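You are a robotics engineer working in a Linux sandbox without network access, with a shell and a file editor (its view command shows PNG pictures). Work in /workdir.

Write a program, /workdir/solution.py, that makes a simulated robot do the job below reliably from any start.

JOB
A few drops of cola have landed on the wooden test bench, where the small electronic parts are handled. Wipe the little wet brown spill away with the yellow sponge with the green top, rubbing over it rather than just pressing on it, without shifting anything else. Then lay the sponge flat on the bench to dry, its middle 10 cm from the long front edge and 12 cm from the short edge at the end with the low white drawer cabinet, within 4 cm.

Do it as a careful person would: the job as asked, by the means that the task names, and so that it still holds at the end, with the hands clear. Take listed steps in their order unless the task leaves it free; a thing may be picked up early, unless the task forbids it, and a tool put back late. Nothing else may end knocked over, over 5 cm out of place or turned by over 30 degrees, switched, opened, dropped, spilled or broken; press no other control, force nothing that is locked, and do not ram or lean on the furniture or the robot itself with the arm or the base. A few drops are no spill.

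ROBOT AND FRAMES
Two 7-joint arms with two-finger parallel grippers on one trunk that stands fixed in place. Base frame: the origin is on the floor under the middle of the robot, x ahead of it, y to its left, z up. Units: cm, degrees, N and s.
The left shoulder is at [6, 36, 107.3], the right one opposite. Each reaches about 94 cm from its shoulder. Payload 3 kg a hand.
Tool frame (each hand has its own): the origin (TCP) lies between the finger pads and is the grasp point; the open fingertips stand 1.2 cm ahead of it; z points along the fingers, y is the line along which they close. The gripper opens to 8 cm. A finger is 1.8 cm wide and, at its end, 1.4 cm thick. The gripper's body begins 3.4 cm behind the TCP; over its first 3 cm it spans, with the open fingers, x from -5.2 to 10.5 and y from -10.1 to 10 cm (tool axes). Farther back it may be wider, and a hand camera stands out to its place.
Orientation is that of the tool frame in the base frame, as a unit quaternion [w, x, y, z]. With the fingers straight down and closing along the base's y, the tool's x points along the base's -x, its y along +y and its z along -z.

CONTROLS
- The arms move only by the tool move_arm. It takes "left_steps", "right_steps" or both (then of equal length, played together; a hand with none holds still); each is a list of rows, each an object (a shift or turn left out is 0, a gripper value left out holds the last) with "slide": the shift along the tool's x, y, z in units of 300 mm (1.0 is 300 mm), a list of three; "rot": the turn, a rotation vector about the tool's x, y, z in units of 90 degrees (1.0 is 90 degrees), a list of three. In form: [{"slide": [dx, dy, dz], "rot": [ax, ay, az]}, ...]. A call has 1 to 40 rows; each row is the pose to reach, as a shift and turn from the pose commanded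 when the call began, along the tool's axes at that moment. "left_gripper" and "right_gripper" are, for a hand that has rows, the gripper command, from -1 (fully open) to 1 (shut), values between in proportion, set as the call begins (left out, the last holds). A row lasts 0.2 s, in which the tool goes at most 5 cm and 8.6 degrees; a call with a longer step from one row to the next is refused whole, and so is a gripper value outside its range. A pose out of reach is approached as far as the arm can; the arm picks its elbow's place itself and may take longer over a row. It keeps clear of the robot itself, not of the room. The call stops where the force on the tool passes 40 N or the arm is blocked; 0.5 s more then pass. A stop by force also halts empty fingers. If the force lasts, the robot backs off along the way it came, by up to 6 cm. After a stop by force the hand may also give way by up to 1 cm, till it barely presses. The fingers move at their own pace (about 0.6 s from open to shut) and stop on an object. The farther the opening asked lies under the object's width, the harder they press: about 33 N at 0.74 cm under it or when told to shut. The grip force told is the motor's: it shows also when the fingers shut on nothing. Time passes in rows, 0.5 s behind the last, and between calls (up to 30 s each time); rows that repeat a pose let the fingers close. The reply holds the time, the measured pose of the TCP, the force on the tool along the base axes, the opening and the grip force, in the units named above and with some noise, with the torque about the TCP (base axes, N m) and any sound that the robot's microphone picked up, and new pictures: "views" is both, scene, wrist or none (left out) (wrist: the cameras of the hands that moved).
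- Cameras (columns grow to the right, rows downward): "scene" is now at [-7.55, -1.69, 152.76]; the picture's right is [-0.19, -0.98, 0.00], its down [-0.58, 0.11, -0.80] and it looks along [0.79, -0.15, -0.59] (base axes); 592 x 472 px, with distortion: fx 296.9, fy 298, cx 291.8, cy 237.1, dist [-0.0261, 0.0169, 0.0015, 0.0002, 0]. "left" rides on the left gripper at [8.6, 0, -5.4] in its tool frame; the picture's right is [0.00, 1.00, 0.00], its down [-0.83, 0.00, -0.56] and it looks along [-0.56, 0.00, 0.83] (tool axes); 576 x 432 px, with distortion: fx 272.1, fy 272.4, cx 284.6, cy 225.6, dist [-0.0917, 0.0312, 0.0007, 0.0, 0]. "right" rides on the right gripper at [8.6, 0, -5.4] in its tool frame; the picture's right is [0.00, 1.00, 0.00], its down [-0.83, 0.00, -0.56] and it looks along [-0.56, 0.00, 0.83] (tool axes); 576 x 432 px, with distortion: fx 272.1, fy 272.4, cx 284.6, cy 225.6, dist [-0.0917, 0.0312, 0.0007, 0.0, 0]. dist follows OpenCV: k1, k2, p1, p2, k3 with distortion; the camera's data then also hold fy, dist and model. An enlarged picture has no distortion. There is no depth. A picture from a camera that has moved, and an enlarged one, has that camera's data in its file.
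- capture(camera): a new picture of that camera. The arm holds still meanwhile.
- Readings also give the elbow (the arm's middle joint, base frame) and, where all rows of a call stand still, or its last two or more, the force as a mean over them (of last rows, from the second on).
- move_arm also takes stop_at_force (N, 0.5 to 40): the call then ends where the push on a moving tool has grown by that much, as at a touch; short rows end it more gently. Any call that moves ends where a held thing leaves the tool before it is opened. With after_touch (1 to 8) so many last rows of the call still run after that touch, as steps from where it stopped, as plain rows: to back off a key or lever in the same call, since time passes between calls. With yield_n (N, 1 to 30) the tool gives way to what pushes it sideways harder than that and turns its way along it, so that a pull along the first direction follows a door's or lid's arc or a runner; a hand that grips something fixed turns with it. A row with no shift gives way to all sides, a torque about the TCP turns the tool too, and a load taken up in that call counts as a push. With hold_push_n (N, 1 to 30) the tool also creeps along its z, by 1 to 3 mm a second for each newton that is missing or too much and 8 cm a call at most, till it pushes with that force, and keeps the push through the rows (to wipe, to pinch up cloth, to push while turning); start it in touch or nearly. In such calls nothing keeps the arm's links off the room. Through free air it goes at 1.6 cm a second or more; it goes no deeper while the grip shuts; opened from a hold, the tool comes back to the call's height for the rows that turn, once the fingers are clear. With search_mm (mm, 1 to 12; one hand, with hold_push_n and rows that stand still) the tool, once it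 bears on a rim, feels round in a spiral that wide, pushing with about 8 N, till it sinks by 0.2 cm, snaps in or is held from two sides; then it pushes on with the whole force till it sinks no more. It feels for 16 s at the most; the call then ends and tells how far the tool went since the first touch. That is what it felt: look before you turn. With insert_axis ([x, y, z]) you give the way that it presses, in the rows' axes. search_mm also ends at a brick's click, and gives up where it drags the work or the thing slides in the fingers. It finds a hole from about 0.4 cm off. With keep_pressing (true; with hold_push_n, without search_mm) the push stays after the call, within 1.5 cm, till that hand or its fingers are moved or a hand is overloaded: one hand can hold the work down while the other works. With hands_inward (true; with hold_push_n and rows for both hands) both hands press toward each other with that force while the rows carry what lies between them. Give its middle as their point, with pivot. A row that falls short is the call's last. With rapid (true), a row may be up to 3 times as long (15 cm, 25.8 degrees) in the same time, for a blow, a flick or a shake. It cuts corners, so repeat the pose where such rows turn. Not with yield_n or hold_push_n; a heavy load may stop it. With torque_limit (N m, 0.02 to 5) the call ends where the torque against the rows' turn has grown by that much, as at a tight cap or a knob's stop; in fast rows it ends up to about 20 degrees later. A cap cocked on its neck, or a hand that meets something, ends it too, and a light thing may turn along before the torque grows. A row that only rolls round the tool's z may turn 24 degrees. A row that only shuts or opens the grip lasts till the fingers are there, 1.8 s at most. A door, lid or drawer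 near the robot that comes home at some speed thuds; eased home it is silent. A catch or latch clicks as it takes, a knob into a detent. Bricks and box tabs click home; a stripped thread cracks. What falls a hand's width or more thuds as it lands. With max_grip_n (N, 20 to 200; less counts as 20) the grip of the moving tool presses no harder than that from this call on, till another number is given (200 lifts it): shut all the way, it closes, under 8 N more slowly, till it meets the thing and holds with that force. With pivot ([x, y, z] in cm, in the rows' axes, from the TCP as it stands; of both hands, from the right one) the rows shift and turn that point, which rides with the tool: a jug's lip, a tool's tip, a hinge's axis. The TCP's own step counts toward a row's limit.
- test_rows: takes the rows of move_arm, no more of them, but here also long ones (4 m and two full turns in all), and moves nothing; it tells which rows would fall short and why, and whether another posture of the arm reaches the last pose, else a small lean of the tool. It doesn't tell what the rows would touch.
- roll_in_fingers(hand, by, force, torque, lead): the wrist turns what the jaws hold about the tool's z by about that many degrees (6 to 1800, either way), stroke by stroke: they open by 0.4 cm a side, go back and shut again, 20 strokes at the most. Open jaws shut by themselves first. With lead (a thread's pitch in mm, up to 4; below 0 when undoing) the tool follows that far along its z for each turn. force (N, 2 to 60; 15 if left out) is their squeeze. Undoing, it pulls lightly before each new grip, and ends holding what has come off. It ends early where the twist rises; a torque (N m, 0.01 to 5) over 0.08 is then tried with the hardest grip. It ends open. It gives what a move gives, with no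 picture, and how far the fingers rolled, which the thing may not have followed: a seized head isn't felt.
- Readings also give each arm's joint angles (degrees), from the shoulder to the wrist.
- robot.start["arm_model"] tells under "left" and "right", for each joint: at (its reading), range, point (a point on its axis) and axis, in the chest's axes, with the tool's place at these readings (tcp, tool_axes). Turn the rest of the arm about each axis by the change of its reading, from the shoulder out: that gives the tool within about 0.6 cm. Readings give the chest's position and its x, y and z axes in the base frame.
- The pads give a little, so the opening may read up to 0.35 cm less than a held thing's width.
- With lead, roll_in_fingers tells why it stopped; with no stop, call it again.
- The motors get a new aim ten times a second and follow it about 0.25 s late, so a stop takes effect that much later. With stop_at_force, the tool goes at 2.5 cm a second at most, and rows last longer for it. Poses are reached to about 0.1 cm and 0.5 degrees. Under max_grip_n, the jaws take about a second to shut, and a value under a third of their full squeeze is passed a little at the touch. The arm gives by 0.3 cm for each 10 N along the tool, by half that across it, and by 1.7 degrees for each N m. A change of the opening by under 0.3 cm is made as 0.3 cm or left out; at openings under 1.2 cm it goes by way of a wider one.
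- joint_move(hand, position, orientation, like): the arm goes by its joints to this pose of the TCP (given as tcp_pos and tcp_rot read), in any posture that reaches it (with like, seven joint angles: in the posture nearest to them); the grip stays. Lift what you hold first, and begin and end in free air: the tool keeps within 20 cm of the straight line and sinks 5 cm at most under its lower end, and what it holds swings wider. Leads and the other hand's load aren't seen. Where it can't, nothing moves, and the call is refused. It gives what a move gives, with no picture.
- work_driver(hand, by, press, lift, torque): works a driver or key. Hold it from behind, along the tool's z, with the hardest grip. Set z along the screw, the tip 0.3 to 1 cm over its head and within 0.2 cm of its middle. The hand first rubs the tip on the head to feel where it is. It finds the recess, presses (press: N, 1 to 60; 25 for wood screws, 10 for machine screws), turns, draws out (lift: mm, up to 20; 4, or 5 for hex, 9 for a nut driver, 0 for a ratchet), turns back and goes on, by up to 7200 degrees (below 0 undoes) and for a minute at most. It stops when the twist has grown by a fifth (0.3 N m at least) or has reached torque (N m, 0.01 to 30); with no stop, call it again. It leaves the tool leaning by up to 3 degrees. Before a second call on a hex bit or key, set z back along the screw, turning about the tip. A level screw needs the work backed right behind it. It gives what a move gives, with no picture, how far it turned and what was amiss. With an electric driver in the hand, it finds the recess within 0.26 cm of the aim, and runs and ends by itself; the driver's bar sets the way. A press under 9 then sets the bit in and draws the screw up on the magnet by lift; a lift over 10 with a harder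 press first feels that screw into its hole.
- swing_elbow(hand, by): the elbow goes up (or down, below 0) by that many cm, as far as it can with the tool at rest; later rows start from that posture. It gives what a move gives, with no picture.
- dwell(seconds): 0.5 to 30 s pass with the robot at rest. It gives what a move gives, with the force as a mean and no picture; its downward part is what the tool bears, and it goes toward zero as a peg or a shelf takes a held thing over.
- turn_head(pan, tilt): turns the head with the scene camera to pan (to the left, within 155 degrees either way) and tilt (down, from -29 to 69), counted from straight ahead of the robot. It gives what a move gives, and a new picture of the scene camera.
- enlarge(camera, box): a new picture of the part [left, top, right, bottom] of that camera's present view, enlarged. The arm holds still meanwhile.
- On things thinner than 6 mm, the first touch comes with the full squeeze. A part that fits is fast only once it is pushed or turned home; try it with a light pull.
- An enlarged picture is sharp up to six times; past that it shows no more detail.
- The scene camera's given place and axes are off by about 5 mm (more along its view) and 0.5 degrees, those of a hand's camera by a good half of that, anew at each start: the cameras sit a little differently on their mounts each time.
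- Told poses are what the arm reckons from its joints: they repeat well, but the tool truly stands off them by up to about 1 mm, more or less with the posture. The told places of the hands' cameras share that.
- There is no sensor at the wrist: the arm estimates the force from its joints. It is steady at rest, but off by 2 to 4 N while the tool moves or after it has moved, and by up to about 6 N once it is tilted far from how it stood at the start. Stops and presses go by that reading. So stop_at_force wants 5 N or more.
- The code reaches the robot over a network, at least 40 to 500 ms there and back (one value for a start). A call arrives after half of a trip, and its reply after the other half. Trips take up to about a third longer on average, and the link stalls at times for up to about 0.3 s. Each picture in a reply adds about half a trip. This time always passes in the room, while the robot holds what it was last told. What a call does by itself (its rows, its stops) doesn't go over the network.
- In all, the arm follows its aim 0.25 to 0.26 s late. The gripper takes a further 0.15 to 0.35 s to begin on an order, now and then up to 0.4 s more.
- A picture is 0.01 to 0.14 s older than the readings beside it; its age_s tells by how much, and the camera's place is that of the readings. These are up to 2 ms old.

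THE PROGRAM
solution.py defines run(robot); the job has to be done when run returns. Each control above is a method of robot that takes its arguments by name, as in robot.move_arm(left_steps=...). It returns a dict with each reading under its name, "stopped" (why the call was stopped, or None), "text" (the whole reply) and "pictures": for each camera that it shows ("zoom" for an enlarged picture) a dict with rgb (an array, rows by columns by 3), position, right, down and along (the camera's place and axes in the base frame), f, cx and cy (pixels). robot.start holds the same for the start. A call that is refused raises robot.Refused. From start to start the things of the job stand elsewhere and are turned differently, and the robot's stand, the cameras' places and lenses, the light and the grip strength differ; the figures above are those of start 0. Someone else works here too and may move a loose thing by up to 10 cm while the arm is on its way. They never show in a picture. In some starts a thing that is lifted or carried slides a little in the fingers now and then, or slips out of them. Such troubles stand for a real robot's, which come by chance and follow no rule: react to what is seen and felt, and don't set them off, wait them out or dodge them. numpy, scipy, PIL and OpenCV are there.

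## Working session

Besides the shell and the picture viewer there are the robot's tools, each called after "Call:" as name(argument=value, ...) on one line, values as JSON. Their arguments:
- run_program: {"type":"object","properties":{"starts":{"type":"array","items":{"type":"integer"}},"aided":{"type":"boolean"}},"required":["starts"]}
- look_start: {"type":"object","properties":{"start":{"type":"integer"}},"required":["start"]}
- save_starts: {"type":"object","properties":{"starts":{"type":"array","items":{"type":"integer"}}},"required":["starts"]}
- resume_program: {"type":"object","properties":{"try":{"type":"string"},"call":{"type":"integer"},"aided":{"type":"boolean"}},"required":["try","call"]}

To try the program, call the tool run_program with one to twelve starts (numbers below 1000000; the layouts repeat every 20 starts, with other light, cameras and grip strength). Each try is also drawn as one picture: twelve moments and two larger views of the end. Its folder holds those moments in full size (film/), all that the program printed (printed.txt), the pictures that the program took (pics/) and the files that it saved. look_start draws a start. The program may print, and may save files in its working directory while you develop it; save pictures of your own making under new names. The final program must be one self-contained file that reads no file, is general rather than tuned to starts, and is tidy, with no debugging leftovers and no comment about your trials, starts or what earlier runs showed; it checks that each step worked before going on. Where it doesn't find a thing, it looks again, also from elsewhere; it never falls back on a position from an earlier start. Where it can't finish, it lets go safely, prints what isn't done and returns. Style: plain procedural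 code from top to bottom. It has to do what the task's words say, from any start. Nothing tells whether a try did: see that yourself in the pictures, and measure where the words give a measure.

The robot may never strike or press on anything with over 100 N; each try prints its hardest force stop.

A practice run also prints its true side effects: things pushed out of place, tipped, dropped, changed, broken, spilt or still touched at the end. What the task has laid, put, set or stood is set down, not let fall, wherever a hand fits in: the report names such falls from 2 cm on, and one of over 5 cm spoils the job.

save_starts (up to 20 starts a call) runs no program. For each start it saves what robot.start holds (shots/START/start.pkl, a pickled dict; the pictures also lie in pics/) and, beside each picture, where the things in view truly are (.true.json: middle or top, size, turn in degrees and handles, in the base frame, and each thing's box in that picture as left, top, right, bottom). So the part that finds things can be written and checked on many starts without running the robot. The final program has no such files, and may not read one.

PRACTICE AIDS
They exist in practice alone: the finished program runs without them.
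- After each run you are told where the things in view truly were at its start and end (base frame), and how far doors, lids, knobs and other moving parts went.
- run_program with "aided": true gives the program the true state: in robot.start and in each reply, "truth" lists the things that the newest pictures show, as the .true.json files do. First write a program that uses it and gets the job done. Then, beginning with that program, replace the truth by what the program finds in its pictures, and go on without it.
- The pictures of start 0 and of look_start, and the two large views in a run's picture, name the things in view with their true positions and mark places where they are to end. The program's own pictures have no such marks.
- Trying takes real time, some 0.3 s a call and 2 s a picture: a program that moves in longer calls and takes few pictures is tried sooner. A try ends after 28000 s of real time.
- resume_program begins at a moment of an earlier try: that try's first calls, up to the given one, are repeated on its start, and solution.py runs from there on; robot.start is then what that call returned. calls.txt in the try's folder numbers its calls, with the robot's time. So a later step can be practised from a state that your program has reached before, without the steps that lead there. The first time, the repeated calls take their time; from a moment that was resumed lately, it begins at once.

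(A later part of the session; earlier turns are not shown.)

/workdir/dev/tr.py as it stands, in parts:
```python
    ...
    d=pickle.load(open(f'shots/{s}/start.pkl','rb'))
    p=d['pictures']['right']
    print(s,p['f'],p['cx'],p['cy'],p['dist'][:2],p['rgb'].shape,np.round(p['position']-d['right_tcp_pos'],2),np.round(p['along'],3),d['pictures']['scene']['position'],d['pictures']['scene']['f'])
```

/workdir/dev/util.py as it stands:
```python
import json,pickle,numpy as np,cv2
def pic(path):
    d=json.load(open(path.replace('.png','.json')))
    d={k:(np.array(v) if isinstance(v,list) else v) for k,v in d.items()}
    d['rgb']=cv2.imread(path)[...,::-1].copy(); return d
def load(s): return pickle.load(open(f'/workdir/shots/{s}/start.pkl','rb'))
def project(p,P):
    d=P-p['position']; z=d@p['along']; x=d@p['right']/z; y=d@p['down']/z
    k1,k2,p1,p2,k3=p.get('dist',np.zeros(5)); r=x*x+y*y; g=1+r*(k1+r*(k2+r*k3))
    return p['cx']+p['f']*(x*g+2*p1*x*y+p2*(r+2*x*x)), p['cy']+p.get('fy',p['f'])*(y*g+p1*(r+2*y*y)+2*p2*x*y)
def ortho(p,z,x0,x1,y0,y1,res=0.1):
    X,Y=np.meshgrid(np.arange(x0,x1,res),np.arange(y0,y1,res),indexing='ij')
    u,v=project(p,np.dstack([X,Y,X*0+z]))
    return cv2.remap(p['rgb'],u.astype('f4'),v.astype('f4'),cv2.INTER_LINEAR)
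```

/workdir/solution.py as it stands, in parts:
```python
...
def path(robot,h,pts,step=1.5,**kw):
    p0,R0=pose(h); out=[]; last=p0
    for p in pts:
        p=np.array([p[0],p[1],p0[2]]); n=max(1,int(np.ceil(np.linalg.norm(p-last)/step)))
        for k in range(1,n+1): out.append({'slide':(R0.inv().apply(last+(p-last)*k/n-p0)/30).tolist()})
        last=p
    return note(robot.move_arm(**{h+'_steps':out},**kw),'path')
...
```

View /workdir/dev/m.png

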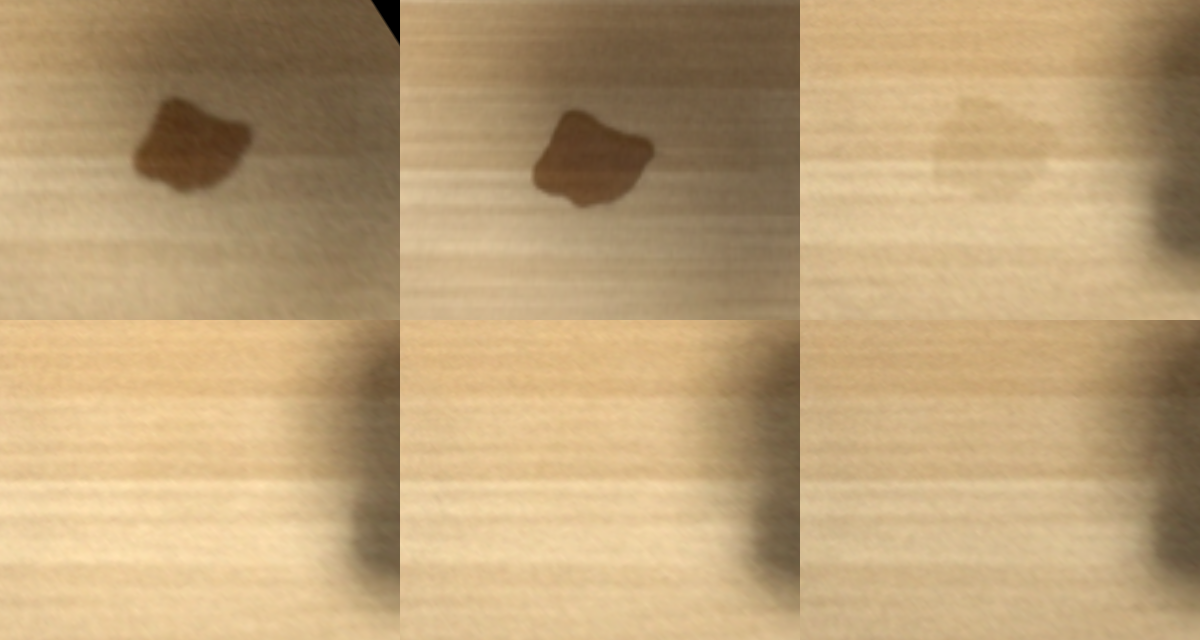

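```bash
cd /workdir; cat > dev/p1_head.py <<'E'
"""Wipe the cola spill off the bench with the sponge, then lay the sponge down to dry.

Units are cm, degrees and N, in the robot's base frame.
"""
import itertools

import cv2
import numpy as np
from scipy.spatial.transform import Rotation

# The job.
FROM_FRONT = 10.0
FROM_END = 12.0
SPONGE_LENGTH, SPONGE_WIDTH, SPONGE_HEIGHT = 9.0, 6.0, 3.2

# Top-down maps of the bench: rows run along x, columns along y.
CELL = 0.2
MAP_X, MAP_Y = np.meshgrid(np.arange(25, 105, CELL), np.arange(-60, 60, CELL), indexing="ij")
MAP_XY = np.dstack([MAP_X, MAP_Y])
E
cat > dev/p2_vision.py <<'E'


# ---------------------------------------------------------------- camera geometry

def pixels_to_plane(picture, pixels, z):
    """Where the rays through these pixels meet the level plane at height z."""
    lens = np.array([[picture["f"], 0, picture["cx"]],
                     [0, picture.get("fy", picture["f"]), picture["cy"]],
                     [0, 0, 1]])
    flat = cv2.undistortPoints(np.asarray(pixels, float).reshape(-1, 1, 2), lens,
                               np.asarray(picture.get("dist", np.zeros(5)), float)).reshape(-1, 2)
    rays = picture["along"] + flat[:, :1] * picture["right"] + flat[:, 1:] * picture["down"]
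    descent = np.minimum(rays[:, 2:], -0.02)
    return picture["position"][:2] + rays[:, :2] * (z - picture["position"][2]) / descent


def colours_on_plane(picture, xy, z):
    """Log colours that the picture shows at a grid of points at height z, and which are in view."""
    offset = np.dstack([xy, np.full(xy.shape[:2], z)]) - picture["position"]
    depth = np.maximum(offset @ picture["along"], 0.01)
    a, b = offset @ picture["right"] / depth, offset @ picture["down"] / depth
    k1, k2, p1, p2, k3 = picture.get("dist", np.zeros(5))
    r2 = np.minimum(a * a + b * b, 3.0)
    gain = 1 + r2 * (k1 + r2 * (k2 + r2 * k3))
    u = picture["cx"] + picture["f"] * (a * gain + 2 * p1 * a * b + p2 * (r2 + 2 * a * a))
    v = picture["cy"] + picture.get("fy", picture["f"]) * (b * gain + 2 * p2 * a * b + p1 * (r2 + 2 * b * b))
    height, width = picture["rgb"].shape[:2]
    seen = (r2 < 3.0) & (u > 1) & (u < width - 2) & (v > 1) & (v < height - 2)
    smooth = cv2.GaussianBlur(picture["rgb"].astype(np.float32), (0, 0), 0.8)
    colours = cv2.remap(smooth, np.clip(u, 0, width - 1).astype(np.float32),
                        np.clip(v, 0, height - 1).astype(np.float32), cv2.INTER_LINEAR)
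    return np.log(colours + 4), seen


def heading(degrees):
    return np.array([np.cos(np.radians(degrees)), np.sin(np.radians(degrees))])


def bearing(vector):
    return np.degrees(np.arctan2(vector[1], vector[0]))


def fold(degrees):
    """The same line's direction, between -90 and 90 degrees."""
    return (degrees + 90) % 180 - 90


def disc(radius):
    size = 2 * int(round(radius / CELL)) + 1
    return cv2.getStructuringElement(cv2.MORPH_ELLIPSE, (size, size))


def grown(mask, radius):
    return cv2.dilate(mask.astype(np.uint8), disc(radius)) > 0


def opened(mask, radius):
    return cv2.morphologyEx(mask.astype(np.uint8), cv2.MORPH_OPEN, disc(radius)) > 0


def patches(mask, least_area):
    """The connected parts of a map that cover at least that many square cm."""
    count, labels, stats, _ = cv2.connectedComponentsWithStats(mask.astype(np.uint8), connectivity=4)
    return [labels == k for k in range(1, count) if stats[k, cv2.CC_STAT_AREA] * CELL ** 2 >= least_area]


def box_on_map(middle, yaw, half_length, half_width):
    offset = MAP_XY - middle
    return (np.abs(offset @ heading(yaw)) <= half_length) & (np.abs(offset @ heading(yaw + 90)) <= half_width)


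# ---------------------------------------------------------------- finding things

def green_outlines(picture):
    """Outlines of the green areas in a picture, the largest first."""
    red, green, blue = cv2.split(cv2.GaussianBlur(picture["rgb"].astype(np.float32), (0, 0), 1.3))
    mask = ((green > 1.1 * red + 1) & (green > 1.04 * blue + 1)).astype(np.uint8)
    mask = cv2.morphologyEx(mask, cv2.MORPH_OPEN, np.ones((5, 5), np.uint8))
    mask = cv2.morphologyEx(mask, cv2.MORPH_CLOSE, np.ones((5, 5), np.uint8))
    outlines = cv2.findContours(mask, cv2.RETR_EXTERNAL, cv2.CHAIN_APPROX_NONE)[0]
    outlines = sorted(outlines, key=cv2.contourArea, reverse=True)
    return [outline[:, 0] for outline in outlines if cv2.contourArea(outline) > 200]


def fit_rectangle(points):
    """The tightest rectangle round an outline, and the share of it that the outline fills."""
    points = points.astype(np.float32)
    middle, (length, width), yaw = cv2.minAreaRect(points)
    if width > length:
        length, width, yaw = width, length, yaw + 90
    return {"xy": np.array(middle), "yaw": fold(yaw), "length": length, "width": width,
            "fill": cv2.contourArea(points) / max(length * width, 1e-6)}


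def misfit(top):
    """How far a rectangle is from being the sponge's whole green top; under 1 it passes."""
    return max(abs(top["length"] / SPONGE_LENGTH - 1) / 0.15, abs(top["width"] / SPONGE_WIDTH - 1) / 0.2,
               (1 - top["fill"]) / 0.14)


def find_sponge(pictures, bench_z):
    """The sponge as it lies flat on the bench, from the picture that shows it best; or None."""
    tops = [fit_rectangle(pixels_to_plane(picture, outline, bench_z + SPONGE_HEIGHT))
            for picture in pictures for outline in green_outlines(picture)]
    return min((top for top in tops if misfit(top) < 1), key=misfit, default=None)


def triangulate_bench_height(first, second):
    """Bench height at which two pictures put a sponge-sized green top in the same place; or None."""
    found = []
    for outlines in itertools.product(green_outlines(first)[:4], green_outlines(second)[:4]):
        def tops_at(z):
            return [fit_rectangle(pixels_to_plane(picture, outline, z))
                    for picture, outline in zip((first, second), outlines)]

        # The two images of one level shape drift apart in proportion to the error in height.
        high = min(first["position"][2], second["position"][2]) - 10
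        apart_high, apart_low = (a["xy"] - b["xy"] for a, b in (tops_at(high), tops_at(high - 10)))
        drift = (apart_low - apart_high) / 10
        z = high + apart_high @ drift / (drift @ drift)
        a, b = tops_at(z)
        if z < high and np.linalg.norm(a["xy"] - b["xy"]) < 2.5 and max(misfit(a), misfit(b)) < 1:
            found.append((misfit(a) + misfit(b), z - SPONGE_HEIGHT))
    return min(found)[1] if found else None


def map_bench(picture, bench_z, on_bench):
    """A top-down map of one picture, sorted by colour against the wood round the point on_bench."""
    colours, seen = colours_on_plane(picture, MAP_XY, bench_z)
    distance = np.linalg.norm(MAP_XY - on_bench, axis=2)
    sample = seen & (distance > 5) & (distance < 11)
    if not sample.any():
        raise RuntimeError("the camera does not see the bench")
    red, green, blue = colours[..., 0], colours[..., 1], colours[..., 2]
    light, greener, bluer = (channel - np.median(channel[sample]) for channel in (red, green - red, blue - red))
    return {
        "seen": seen,
        "wood": seen & (bluer > -0.3) & (bluer < 0.24) & (np.abs(greener) < 0.13) & (light > -1.2),
        "brown": seen & (bluer < -0.3) & (greener < -0.14) & (greener > -0.7) & (light > -1.5) & (light < 0.05),
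        "white": seen & (bluer > 0.24) & (np.abs(greener - 0.35 * bluer) < 0.15) & (light > -0.8),
    }


def fit_edge(along, across):
    """The line across = a * along + b that the most points lie on, and how many do."""
    best = np.zeros(len(along), bool)
    for i, j in itertools.combinations(range(0, len(along), max(1, len(along) // 24)), 2):
        slope = (across[j] - across[i]) / (along[j] - along[i])
        near = np.abs(across[i] + slope * (along - along[i]) - across) < 0.4
        if abs(slope) < 0.5 and near.sum() > best.sum():
            best = near
    return np.polyfit(along[best], across[best], 1) if best.sum() * CELL > 10 else None


def find_corner(view, on_bench):
    """The bench's front corner at the white cabinet, and the direction in from its front edge; or None."""
    near = np.linalg.norm(MAP_XY - on_bench, axis=2) < 11
    top = max(patches(opened(view["wood"], 1.5), 300), key=lambda patch: (patch & near).sum(), default=None)
    if top is None:
        return None
    # Only where the picture goes on past the wood is there an edge.
    past = int(1.0 / CELL)
    columns = np.flatnonzero(top.any(axis=0))
    first_rows = top.argmax(axis=0)[columns]
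    real = (first_rows >= past) & view["seen"][first_rows - past, columns]
    front = fit_edge(MAP_Y[0, columns[real]], MAP_X[first_rows[real], 0])
    rows = np.flatnonzero(top.any(axis=1))
    first_columns = top.argmax(axis=1)[rows]
    real = (first_columns >= past) & view["seen"][rows, first_columns - past]
    end = fit_edge(MAP_X[rows[real], 0], MAP_Y[0, first_columns[real]])
    if front is None or end is None or abs(front[0] + end[0]) > 0.08:
        return None
    corner = np.linalg.solve([[1, -front[0]], [-end[0], 1]], [front[1], end[1]])
    yaw = -np.degrees(np.arctan(front[0]))
    beyond = box_on_map(corner + 25 * heading(yaw) - 15 * heading(yaw + 90), yaw, 20, 15)
    if (view["white"] & beyond).sum() * CELL ** 2 < 100:
        return None
    return {"xy": corner, "yaw": yaw}


def bench_area(corner, margin):
    """The cells of the map that lie at least that far inside the bench's two edges."""
    offset = MAP_XY - corner["xy"]
    return (offset @ heading(corner["yaw"]) > margin) & (offset @ heading(corner["yaw"] + 90) > margin)


def find_spill(view, area):
    """The map of the largest rounded brown patch in that area which has bare wood round it; or None."""
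    spills = []
    for patch in patches(opened(view["brown"] & area, 0.9), 4):
        rim = grown(patch, 2.0) & ~grown(patch, 1.0)
        if patch.sum() * CELL ** 2 < 100 and view["wood"][rim].mean() > 0.7:
            spills.append(patch)
    return max(spills, key=np.sum, default=None)
E
cat > dev/t_vis.py <<'E'
import sys; sys.path.insert(0,'/workdir/dev')
from util import pic,load
import json,time
exec(open('/workdir/dev/p1_head.py').read()+open('/workdir/dev/p2_vision.py').read())
tiles=[]
for s in map(int,sys.argv[1:]):
    d=load(s); P=d['pictures']
    T=[t for t in json.load(open(f'/workdir/shots/{s}/pics/000_scene.true.json'))['things'] if t['name']=='sponge'][0]
    t0=time.time()
    z=triangulate_bench_height(P['left'],P['right'])
    out=f'{s} z {z and round(z,2)} '
    for c in ('left','right'):
        sp=find_sponge([P[c]],76)
        out+=f"| {c} "+(f"{np.round(sp['xy']-T['centre'][:2],1)} {sp['length']:.1f}x{sp['width']:.1f} f{sp['fill']:.2f}" if sp else 'none')
        v=map_bench(P[c],76,np.array(T['centre'][:2]))
        if c=='right':
            co=find_corner(v,np.array(T['centre'][:2])); out+=f" corner {co and (co['xy'].round(1).tolist(),round(float(co['yaw']),1))}"
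        sm=find_spill(v,MAP_X>0); out+=f" spill {None if sm is None else (MAP_XY[sm].mean(0).round(1).tolist(),round(float(sm.sum()*.04)))}"
        im=np.zeros(v['seen'].shape+(3,),np.uint8); im[v['seen']]=60; im[v['wood']]=(120,180,220); im[v['brown']]=(0,0,200); im[v['white']]=255
        im=cv2.resize(im,None,fx=.45,fy=.45,interpolation=cv2.INTER_AREA); cv2.putText(im,f'{s}{c[0]}',(2,14),0,.5,(0,255,0),1); tiles.append(im)
    print(out)
while len(tiles)%6: tiles.append(tiles[0]*0)
cv2.imwrite('/workdir/dev/m.png',np.vstack([np.hstack(tiles[i:i+6]) for i in range(0,len(tiles),6)]))
E
python3 dev/t_vis.py $(seq 0 19)
```

```text
0 z None | left none spill ([62.0, 14.5], 17)| right [-0.7 -0.3] 9.2x6.4 f0.95 corner None spill ([61.2, -26.1], 33)
1 z 76.27 | left [ 0.  -0.3] 9.7x6.5 f0.94 spill ([67.0, 9.1], 13)| right [-0.1  0.1] 9.4x6.5 f0.93 corner ([51.3, -30.0], -0.6) spill ([67.3, 10.1], 10)
2 z 75.79 | left [-0.1  0.5] 9.2x6.4 f0.94 spill ([67.0, 9.4], 13)| right [-0.6  0.1] 9.2x6.4 f0.94 corner ([51.4, -30.1], -0.1) spill ([89.8, 2.6], 12)
3 z 75.7 | left [-0.6 -0. ] 9.5x6.4 f0.95 spill ([61.4, 19.7], 17)| right [-0.1 -0.5] 9.4x6.3 f0.95 corner None spill ([84.7, 11.7], 12)
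4 z None | left [-0.6  0. ] 9.9x6.2 f0.93 spill ([71.7, 19.4], 14)| right none corner ([55.5, -20.0], -0.2) spill ([71.9, 20.0], 14)
5 z 75.8 | left [-0.1  0. ] 9.7x6.3 f0.93 spill ([72.1, 9.6], 16)| right [-0.6 -0.2] 9.4x6.4 f0.93 corner ([56.0, -32.2], 0.2) spill ([71.7, 9.6], 15)
6 z 75.25 | left [-0.5  0.4] 9.6x6.3 f0.95 spill ([66.7, 14.8], 16)| right [-0.6 -1.2] 9.2x6.4 f0.93 corner ([52.0, -25.7], -0.5) spill ([89.7, 6.3], 12)
7 z 75.26 | left [-0.2  0.6] 9.9x6.3 f0.92 spill ([61.8, 14.9], 16)| right [-0.3 -0.7] 9.4x6.5 f0.95 corner ([47.0, -25.6], -0.5) spill ([84.5, 6.4], 10)
8 z None | left none spill ([72.2, 19.4], 15)| right [-0.3 -0.4] 9.4x6.4 f0.93 corner ([55.9, -19.9], -0.4) spill ([72.1, 19.6], 15)
9 z 75.33 | left [-0.7  0.8] 9.3x6.1 f0.94 spill ([66.9, 9.8], 15)| right [-0.9 -0.1] 9.1x6.3 f0.94 corner ([51.1, -29.7], -0.5) spill ([66.4, 9.5], 16)
10 z 75.82 | left [-0.9  0. ] 9.7x6.4 f0.93 spill ([71.4, 9.4], 15)| right [-0.3 -0.4] 9.4x6.5 f0.94 corner ([56.4, -30.6], -0.4) spill ([95.5, 2.1], 12)
11 z 75.05 | left [-0.4  1.1] 9.1x6.9 f0.95 spill ([66.9, 14.7], 13)| right [-0.7 -0.4] 9.3x6.1 f0.95 corner ([51.7, -25.6], 0.3) spill ([66.5, 13.8], 13)
12 z 75.6 | left [-0.2  0.5] 9.7x6.6 f0.94 spill ([66.8, 15.1], 16)| right [-0.2  0.1] 9.7x6.5 f0.93 corner ([50.9, -26.0], -0.6) spill ([67.0, 15.3], 16)
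13 z 75.61 | left [-0.8 -0.1] 9.5x6.8 f0.93 spill ([71.5, 14.4], 15)| right [-0.5 -0.6] 9.3x6.3 f0.94 corner ([56.7, -27.5], -0.2) spill ([71.7, 14.1], 16)
14 z 75.49 | left [0.  0.2] 9.6x6.5 f0.95 spill None| right [-0.  -0.6] 9.2x6.1 f0.95 corner None spill ([84.6, 1.6], 10)
15 z 75.51 | left [-0.2  0.2] 9.9x6.5 f0.93 spill ([72.0, 9.5], 16)| right [-0.7 -0.6] 9.0x6.3 f0.94 corner ([56.3, -30.3], -0.3) spill ([71.8, 8.8], 15)
16 z 75.91 | left [-0.8  0.2] 9.6x6.1 f0.94 spill ([71.8, 14.3], 15)| right [-0. -0.] 9.2x6.6 f0.92 corner ([55.5, -24.9], -0.4) spill ([72.3, 15.2], 15)
17 z None | left [ 0.2 -0.1] 9.5x6.6 f0.92 spill ([67.4, 14.7], 16)| right none corner ([50.6, -25.3], -0.1) spill None
18 z 75.32 | left [-0.2  0.5] 9.0x6.5 f0.93 spill ([72.2, 9.5], 14)| right [-0.3 -0.4] 9.6x6.2 f0.94 corner ([55.9, -30.5], -0.1) spill ([72.0, 9.5], 16)
19 z None | left none spill ([62.5, 14.7], 17)| right [-0.1 -0.1] 9.5x6.5 f0.94 corner ([46.6, -25.5], -0.0) spill ([62.1, 14.9], 16)
```

View /workdir/dev/m.png

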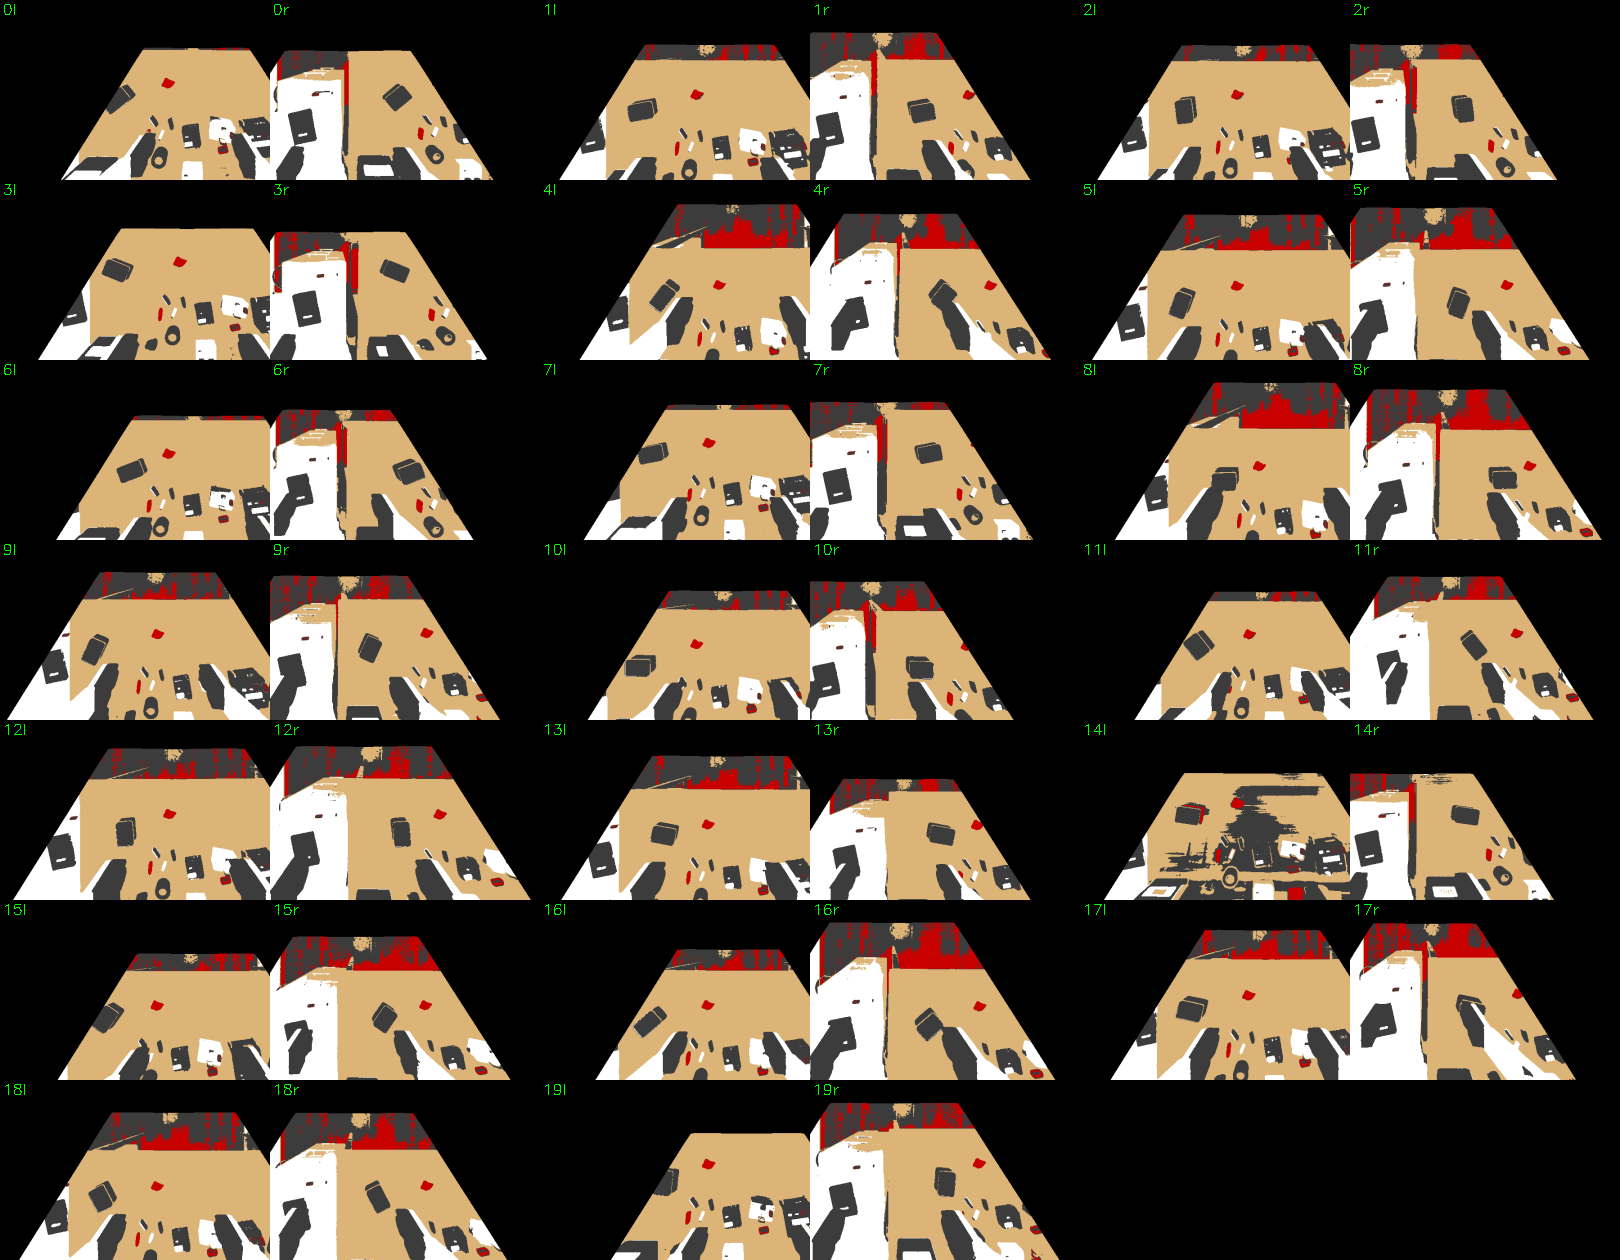

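```bash
cd /workdir; cat > dev/t_col.py <<'E'
import sys; sys.path.insert(0,'/workdir/dev')
from util import pic,load
exec(open('/workdir/dev/p1_head.py').read()+open('/workdir/dev/p2_vision.py').read())
OFF={0:(0,0),1:(5,-5),2:(5,-5),3:(0,5),4:(10,5),5:(10,-5),6:(5,0),7:(0,0),8:(10,5),9:(5,-5),10:(10,-5),11:(5,0),12:(5,0),13:(10,0),14:(0,-5),15:(10,-5),16:(10,0),17:(5,0),18:(10,-5),19:(0,0)}
for s in (0,1,5,7,11,13,14,17):
    p=load(s)['pictures']['left']; o=np.array(OFF[s])
    c,seen=colours_on_plane(p,MAP_XY,76)
    rel=MAP_XY-o
    sp=np.linalg.norm(rel-[62,14.7],axis=2)
    free=seen&(rel[...,0]>49)&(rel[...,0]<72)&(rel[...,1]>5)&(rel[...,1]<55)&(sp>4.5)
    def f(v): return f'{np.exp(v[1]):3.0f}:{v[1]-v[0]:+.2f},{v[2]-v[0]:+.2f}'
    w=c[free]; w=w[np.argsort(w[:,1])]; n=len(w)
    qs=[np.median(w[int(a*n):int(b*n)],0) for a,b in ((0,.03),(.1,.2),(.4,.6),(.9,1))]
    co,_=colours_on_plane(p,np.array([[[84.5,6.5]+o]],float),77.0)
    print(s,'wood',*map(f,qs),'| spill',f(np.median(c[sp<1.3],0)),'| orange',f(co[0,0]),'| floor',f(np.log(np.median(p['rgb'][2:8,100:200].reshape(-1,3),0)+4)))
E
python3 dev/t_col.py
```

```text
0 wood  86:-0.20,-0.53  93:-0.17,-0.46 150:-0.15,-0.43 182:-0.13,-0.36 | spill  75:-0.39,-1.02 | orange  30:-0.15,-0.29 | floor 117:-0.25,-0.87
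1 wood  94:-0.24,-0.57 110:-0.21,-0.49 168:-0.18,-0.46 195:-0.15,-0.39 | spill  63:-0.38,-0.81 | orange 117:-0.50,-1.38 | floor 126:-0.28,-0.92
5 wood 104:-0.20,-0.51 136:-0.18,-0.48 183:-0.16,-0.42 196:-0.14,-0.38 | spill  94:-0.41,-0.96 | orange 125:-0.50,-1.41 | floor 126:-0.26,-0.93
7 wood 100:-0.19,-0.52 108:-0.18,-0.49 167:-0.15,-0.45 194:-0.13,-0.38 | spill  74:-0.38,-0.98 | orange 119:-0.47,-1.30 | floor 121:-0.24,-0.91
11 wood 114:-0.15,-0.47 128:-0.11,-0.39 203:-0.09,-0.35 231:-0.07,-0.30 | spill  79:-0.28,-0.70 | orange  51:+0.03,+0.01 | floor 154:-0.18,-0.83
13 wood 117:-0.11,-0.41 150:-0.09,-0.37 202:-0.07,-0.30 221:-0.05,-0.25 | spill 102:-0.30,-0.79 | orange 128:-0.38,-1.16 | floor 151:-0.16,-0.79
14 wood 132:-0.19,-0.53 176:-0.17,-0.50 215:-0.15,-0.47 258:-0.00,-0.24 | spill 102:-0.40,-1.08 | orange 168:-0.41,-1.36 | floor 259:+0.00,-0.18
17 wood 114:-0.28,-0.66 145:-0.24,-0.59 211:-0.20,-0.50 227:-0.13,-0.41 | spill 105:-0.46,-1.07 | orange 139:-0.54,-1.49 | floor 151:-0.29,-0.99
```

```bash
cd /workdir; python3 - <<'E'
s=open('dev/p2_vision.py').read()
a=s.index('def map_bench'); b=s.index('def fit_edge')
s=s[:a]+'''def map_bench(picture, bench_z, on_bench):
    """A top-down map of one picture, with the bare wood that spreads from round the point on_bench."""
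    colours, seen = colours_on_plane(picture, MAP_XY, bench_z)
    distance = np.linalg.norm(MAP_XY - on_bench, axis=2)
    ring = seen & (distance > 5) & (distance < 12)
    if not ring.any():
        return None
    red, green, blue = cv2.split(colours)
    light, greener, bluer = (channel - np.median(channel[ring]) for channel in (red, green - red, blue - red))
    wood_like = seen & (light > -1.4) & (np.abs(greener) < 0.27) & (bluer > -0.45) & (bluer < 0.35)
    # Shadows and grain change the colour softly; things and the bench's edges change it sharply.
    steps = sum((cv2.dilate(channel, disc(EDGE_BLUR)) - cv2.erode(channel, disc(EDGE_BLUR))) ** 2
                for channel in (green, 2 * (blue - red)))
    plain = opened(wood_like & (steps < 0.3 ** 2), 1.0)
    bare = max(patches(plain, 100), key=lambda patch: (patch & ring).sum(), default=None)
    if bare is None:
        return None
    bare = seen & ~opened(~grown(bare, EDGE_BLUR), 0.4)
    white = seen & ~bare & (bluer > 0.12) & (light > -0.9)
    return {"colours": colours, "seen": seen, "bare": bare, "white": white}


'''+s[b:]
a=s.index('def find_corner'); b=s.index('    # Only where the picture')
s=s[:a]+'''def find_corner(view):
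    """The bench's front corner at the white cabinet, and the direction in from its front edge; or None."""
    top = view["bare"]
'''+s[b:]
a=s.index('def find_spill')
s=s[:a]+'''def find_spill(view, area):
    """The map of the largest rounded brown patch in that area which has bare wood round it; or None."""
    spills = []
    for patch in patches(opened(view["seen"] & ~view["bare"] & area, 1.2), 4):
        rim = grown(patch, 2.0) & ~grown(patch, 0.8)
        if patch.sum() * CELL ** 2 > 100 or view["bare"][rim].mean() < 0.7:
            continue
        red, green, blue = (view["colours"][patch] - np.median(view["colours"][rim & view["bare"]], axis=0)).T
        brown = (red < 0) & (red > -1.2) & (green - red < -0.04) & (green - red > -0.6) & (blue - red < -0.1)
        if brown.mean() > 0.6:
            spills.append(patch)
    return max(spills, key=np.sum, default=None)
'''
s=s.replace('bench_z + SPONGE_HEIGHT))','bench_z + GREEN_HEIGHT))').replace('z - SPONGE_HEIGHT))','z - GREEN_HEIGHT))')
open('dev/p2_vision.py','w').write(s)
h=open('dev/p1_head.py').read()
h=h.replace('6.0, 3.2\n','6.0, 3.2\nGREEN_HEIGHT = 2.8   # middle of the green layer, whose outline the cameras see\n').replace('CELL = 0.2\n','CELL = 0.2\nEDGE_BLUR = 0.4\n')
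open('dev/p1_head.py','w').write(h)
t=open('dev/t_vis.py').read()
t=t.replace("find_corner(v,np.array(T['centre'][:2]))","find_corner(v)").replace("im[v['wood']]=(120,180,220); im[v['brown']]=(0,0,200); im[v['white']]=255","im[v['bare']]=(120,180,220); im[v['white']]=255\n        if sm is not None: im[sm]=(0,0,200)")
open('dev/t_vis.py','w').write(t)
E
python3 dev/t_vis.py $(seq 0 19) | sed 's/ f0\.9.//g'
```

```text
0 z None | left none spill ([62.1, 14.6], 20)| right [-0.5 -0. ] 9.3x6.5 corner None spill ([84.3, 6.9], 14)
1 z 76.67 | left [ 0.3 -0.7] 9.8x6.5 spill ([67.2, 9.6], 21)| right [0.3 0.4] 9.5x6.6 corner ([52.2, -29.5], 0.1) spill ([67.1, 10.6], 22)
2 z 76.19 | left [0.2 0.1] 9.3x6.5 spill ([67.2, 9.7], 19)| right [-0.3  0.4] 9.4x6.5 corner ([51.9, -29.4], 0.2) spill ([89.9, 2.6], 15)
3 z 76.1 | left [-0.4 -0.4] 9.6x6.5 spill ([61.5, 19.7], 19)| right [ 0.1 -0.2] 9.5x6.3 corner None spill ([84.9, 11.9], 17)
4 z None | left [-0.1 -0.4] 10.1x6.3 spill ([71.7, 19.5], 19)| right none corner ([56.8, -19.7], -0.0) spill ([72.0, 20.0], 20)
5 z 76.2 | left [ 0.3 -0.3] 9.8x6.4 spill ([72.2, 9.7], 20)| right [-0.1  0. ] 9.5x6.4 corner ([57.1, -29.8], 0.2) spill ([71.8, 9.6], 20)
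6 z 75.65 | left [-0.2  0.1] 9.7x6.4 spill ([66.7, 14.8], 19)| right [-0.2 -0.7] 9.3x6.5 corner ([52.4, -25.0], -0.1) spill None
7 z 75.66 | left [0.  0.2] 10.0x6.4 spill ([62.0, 14.9], 19)| right [-0.  -0.4] 9.5x6.6 corner ([47.2, -25.0], -0.4) spill ([84.6, 6.4], 15)
8 z None | left none spill ([72.2, 19.4], 21)| right [ 0.1 -0.1] 9.5x6.5 corner ([57.2, -19.7], -0.1) spill ([72.2, 19.7], 20)
9 z 75.73 | left [-0.3  0.5] 9.5x6.2 spill ([67.0, 9.9], 19)| right [-0.6  0. ] 9.2x6.4 corner ([51.8, -29.6], 0.1) spill ([66.5, 9.6], 20)
10 z 76.22 | left [-0.5 -0.5] 9.8x6.5 spill ([71.4, 9.4], 19)| right [ 0.1 -0.1] 9.5x6.5 corner ([57.3, -29.8], -0.3) spill None
11 z 75.45 | left [-0.1  0.7] 9.3x7.0 spill ([67.0, 15.0], 18)| right [-0.4 -0.2] 9.4x6.2 corner ([52.3, -24.6], 0.2) spill ([66.6, 13.9], 18)
12 z 76.0 | left [0.2 0.2] 9.8x6.6 spill ([66.9, 15.2], 20)| right [0.2 0.2] 9.9x6.6 corner ([51.8, -24.8], -0.3) spill ([67.1, 15.4], 21)
13 z 76.01 | left [-0.5 -0.4] 9.6x6.9 spill ([71.5, 14.4], 19)| right [-0.2 -0.3] 9.4x6.4 corner ([57.0, -25.0], 0.1) spill None
14 z 75.89 | left [ 0.2 -0.1] 9.7x6.6 spill ([62.2, 9.8], 19)| right [ 0.1 -0.3] 9.3x6.2 corner None spill None
15 z 75.91 | left [ 0.1 -0.3] 10.1x6.6 spill ([72.0, 9.6], 20)| right [-0.3 -0.4] 9.1x6.4 corner ([57.3, -29.6], -0.1) spill ([71.9, 8.9], 19)
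16 z 76.31 | left [-0.3 -0.3] 9.8x6.2 spill ([71.8, 14.3], 18)| right [0.5 0.2] 9.3x6.7 corner ([57.1, -24.7], -0.1) spill ([72.4, 15.2], 21)
17 z None | left [ 0.6 -0.6] 9.6x6.7 spill ([67.4, 14.7], 20)| right none corner ([51.8, -24.9], -0.4) spill None
18 z 75.72 | left [0.2 0.1] 9.1x6.6 spill ([72.3, 9.7], 19)| right [ 0.1 -0.3] 9.7x6.3 corner ([57.1, -30.0], -0.2) spill ([72.1, 9.6], 20)
19 z None | left none spill ([62.5, 14.7], 20)| right [0.3 0.1] 9.6x6.6 corner ([47.2, -24.8], 0.0) spill ([62.1, 15.0], 20)
```

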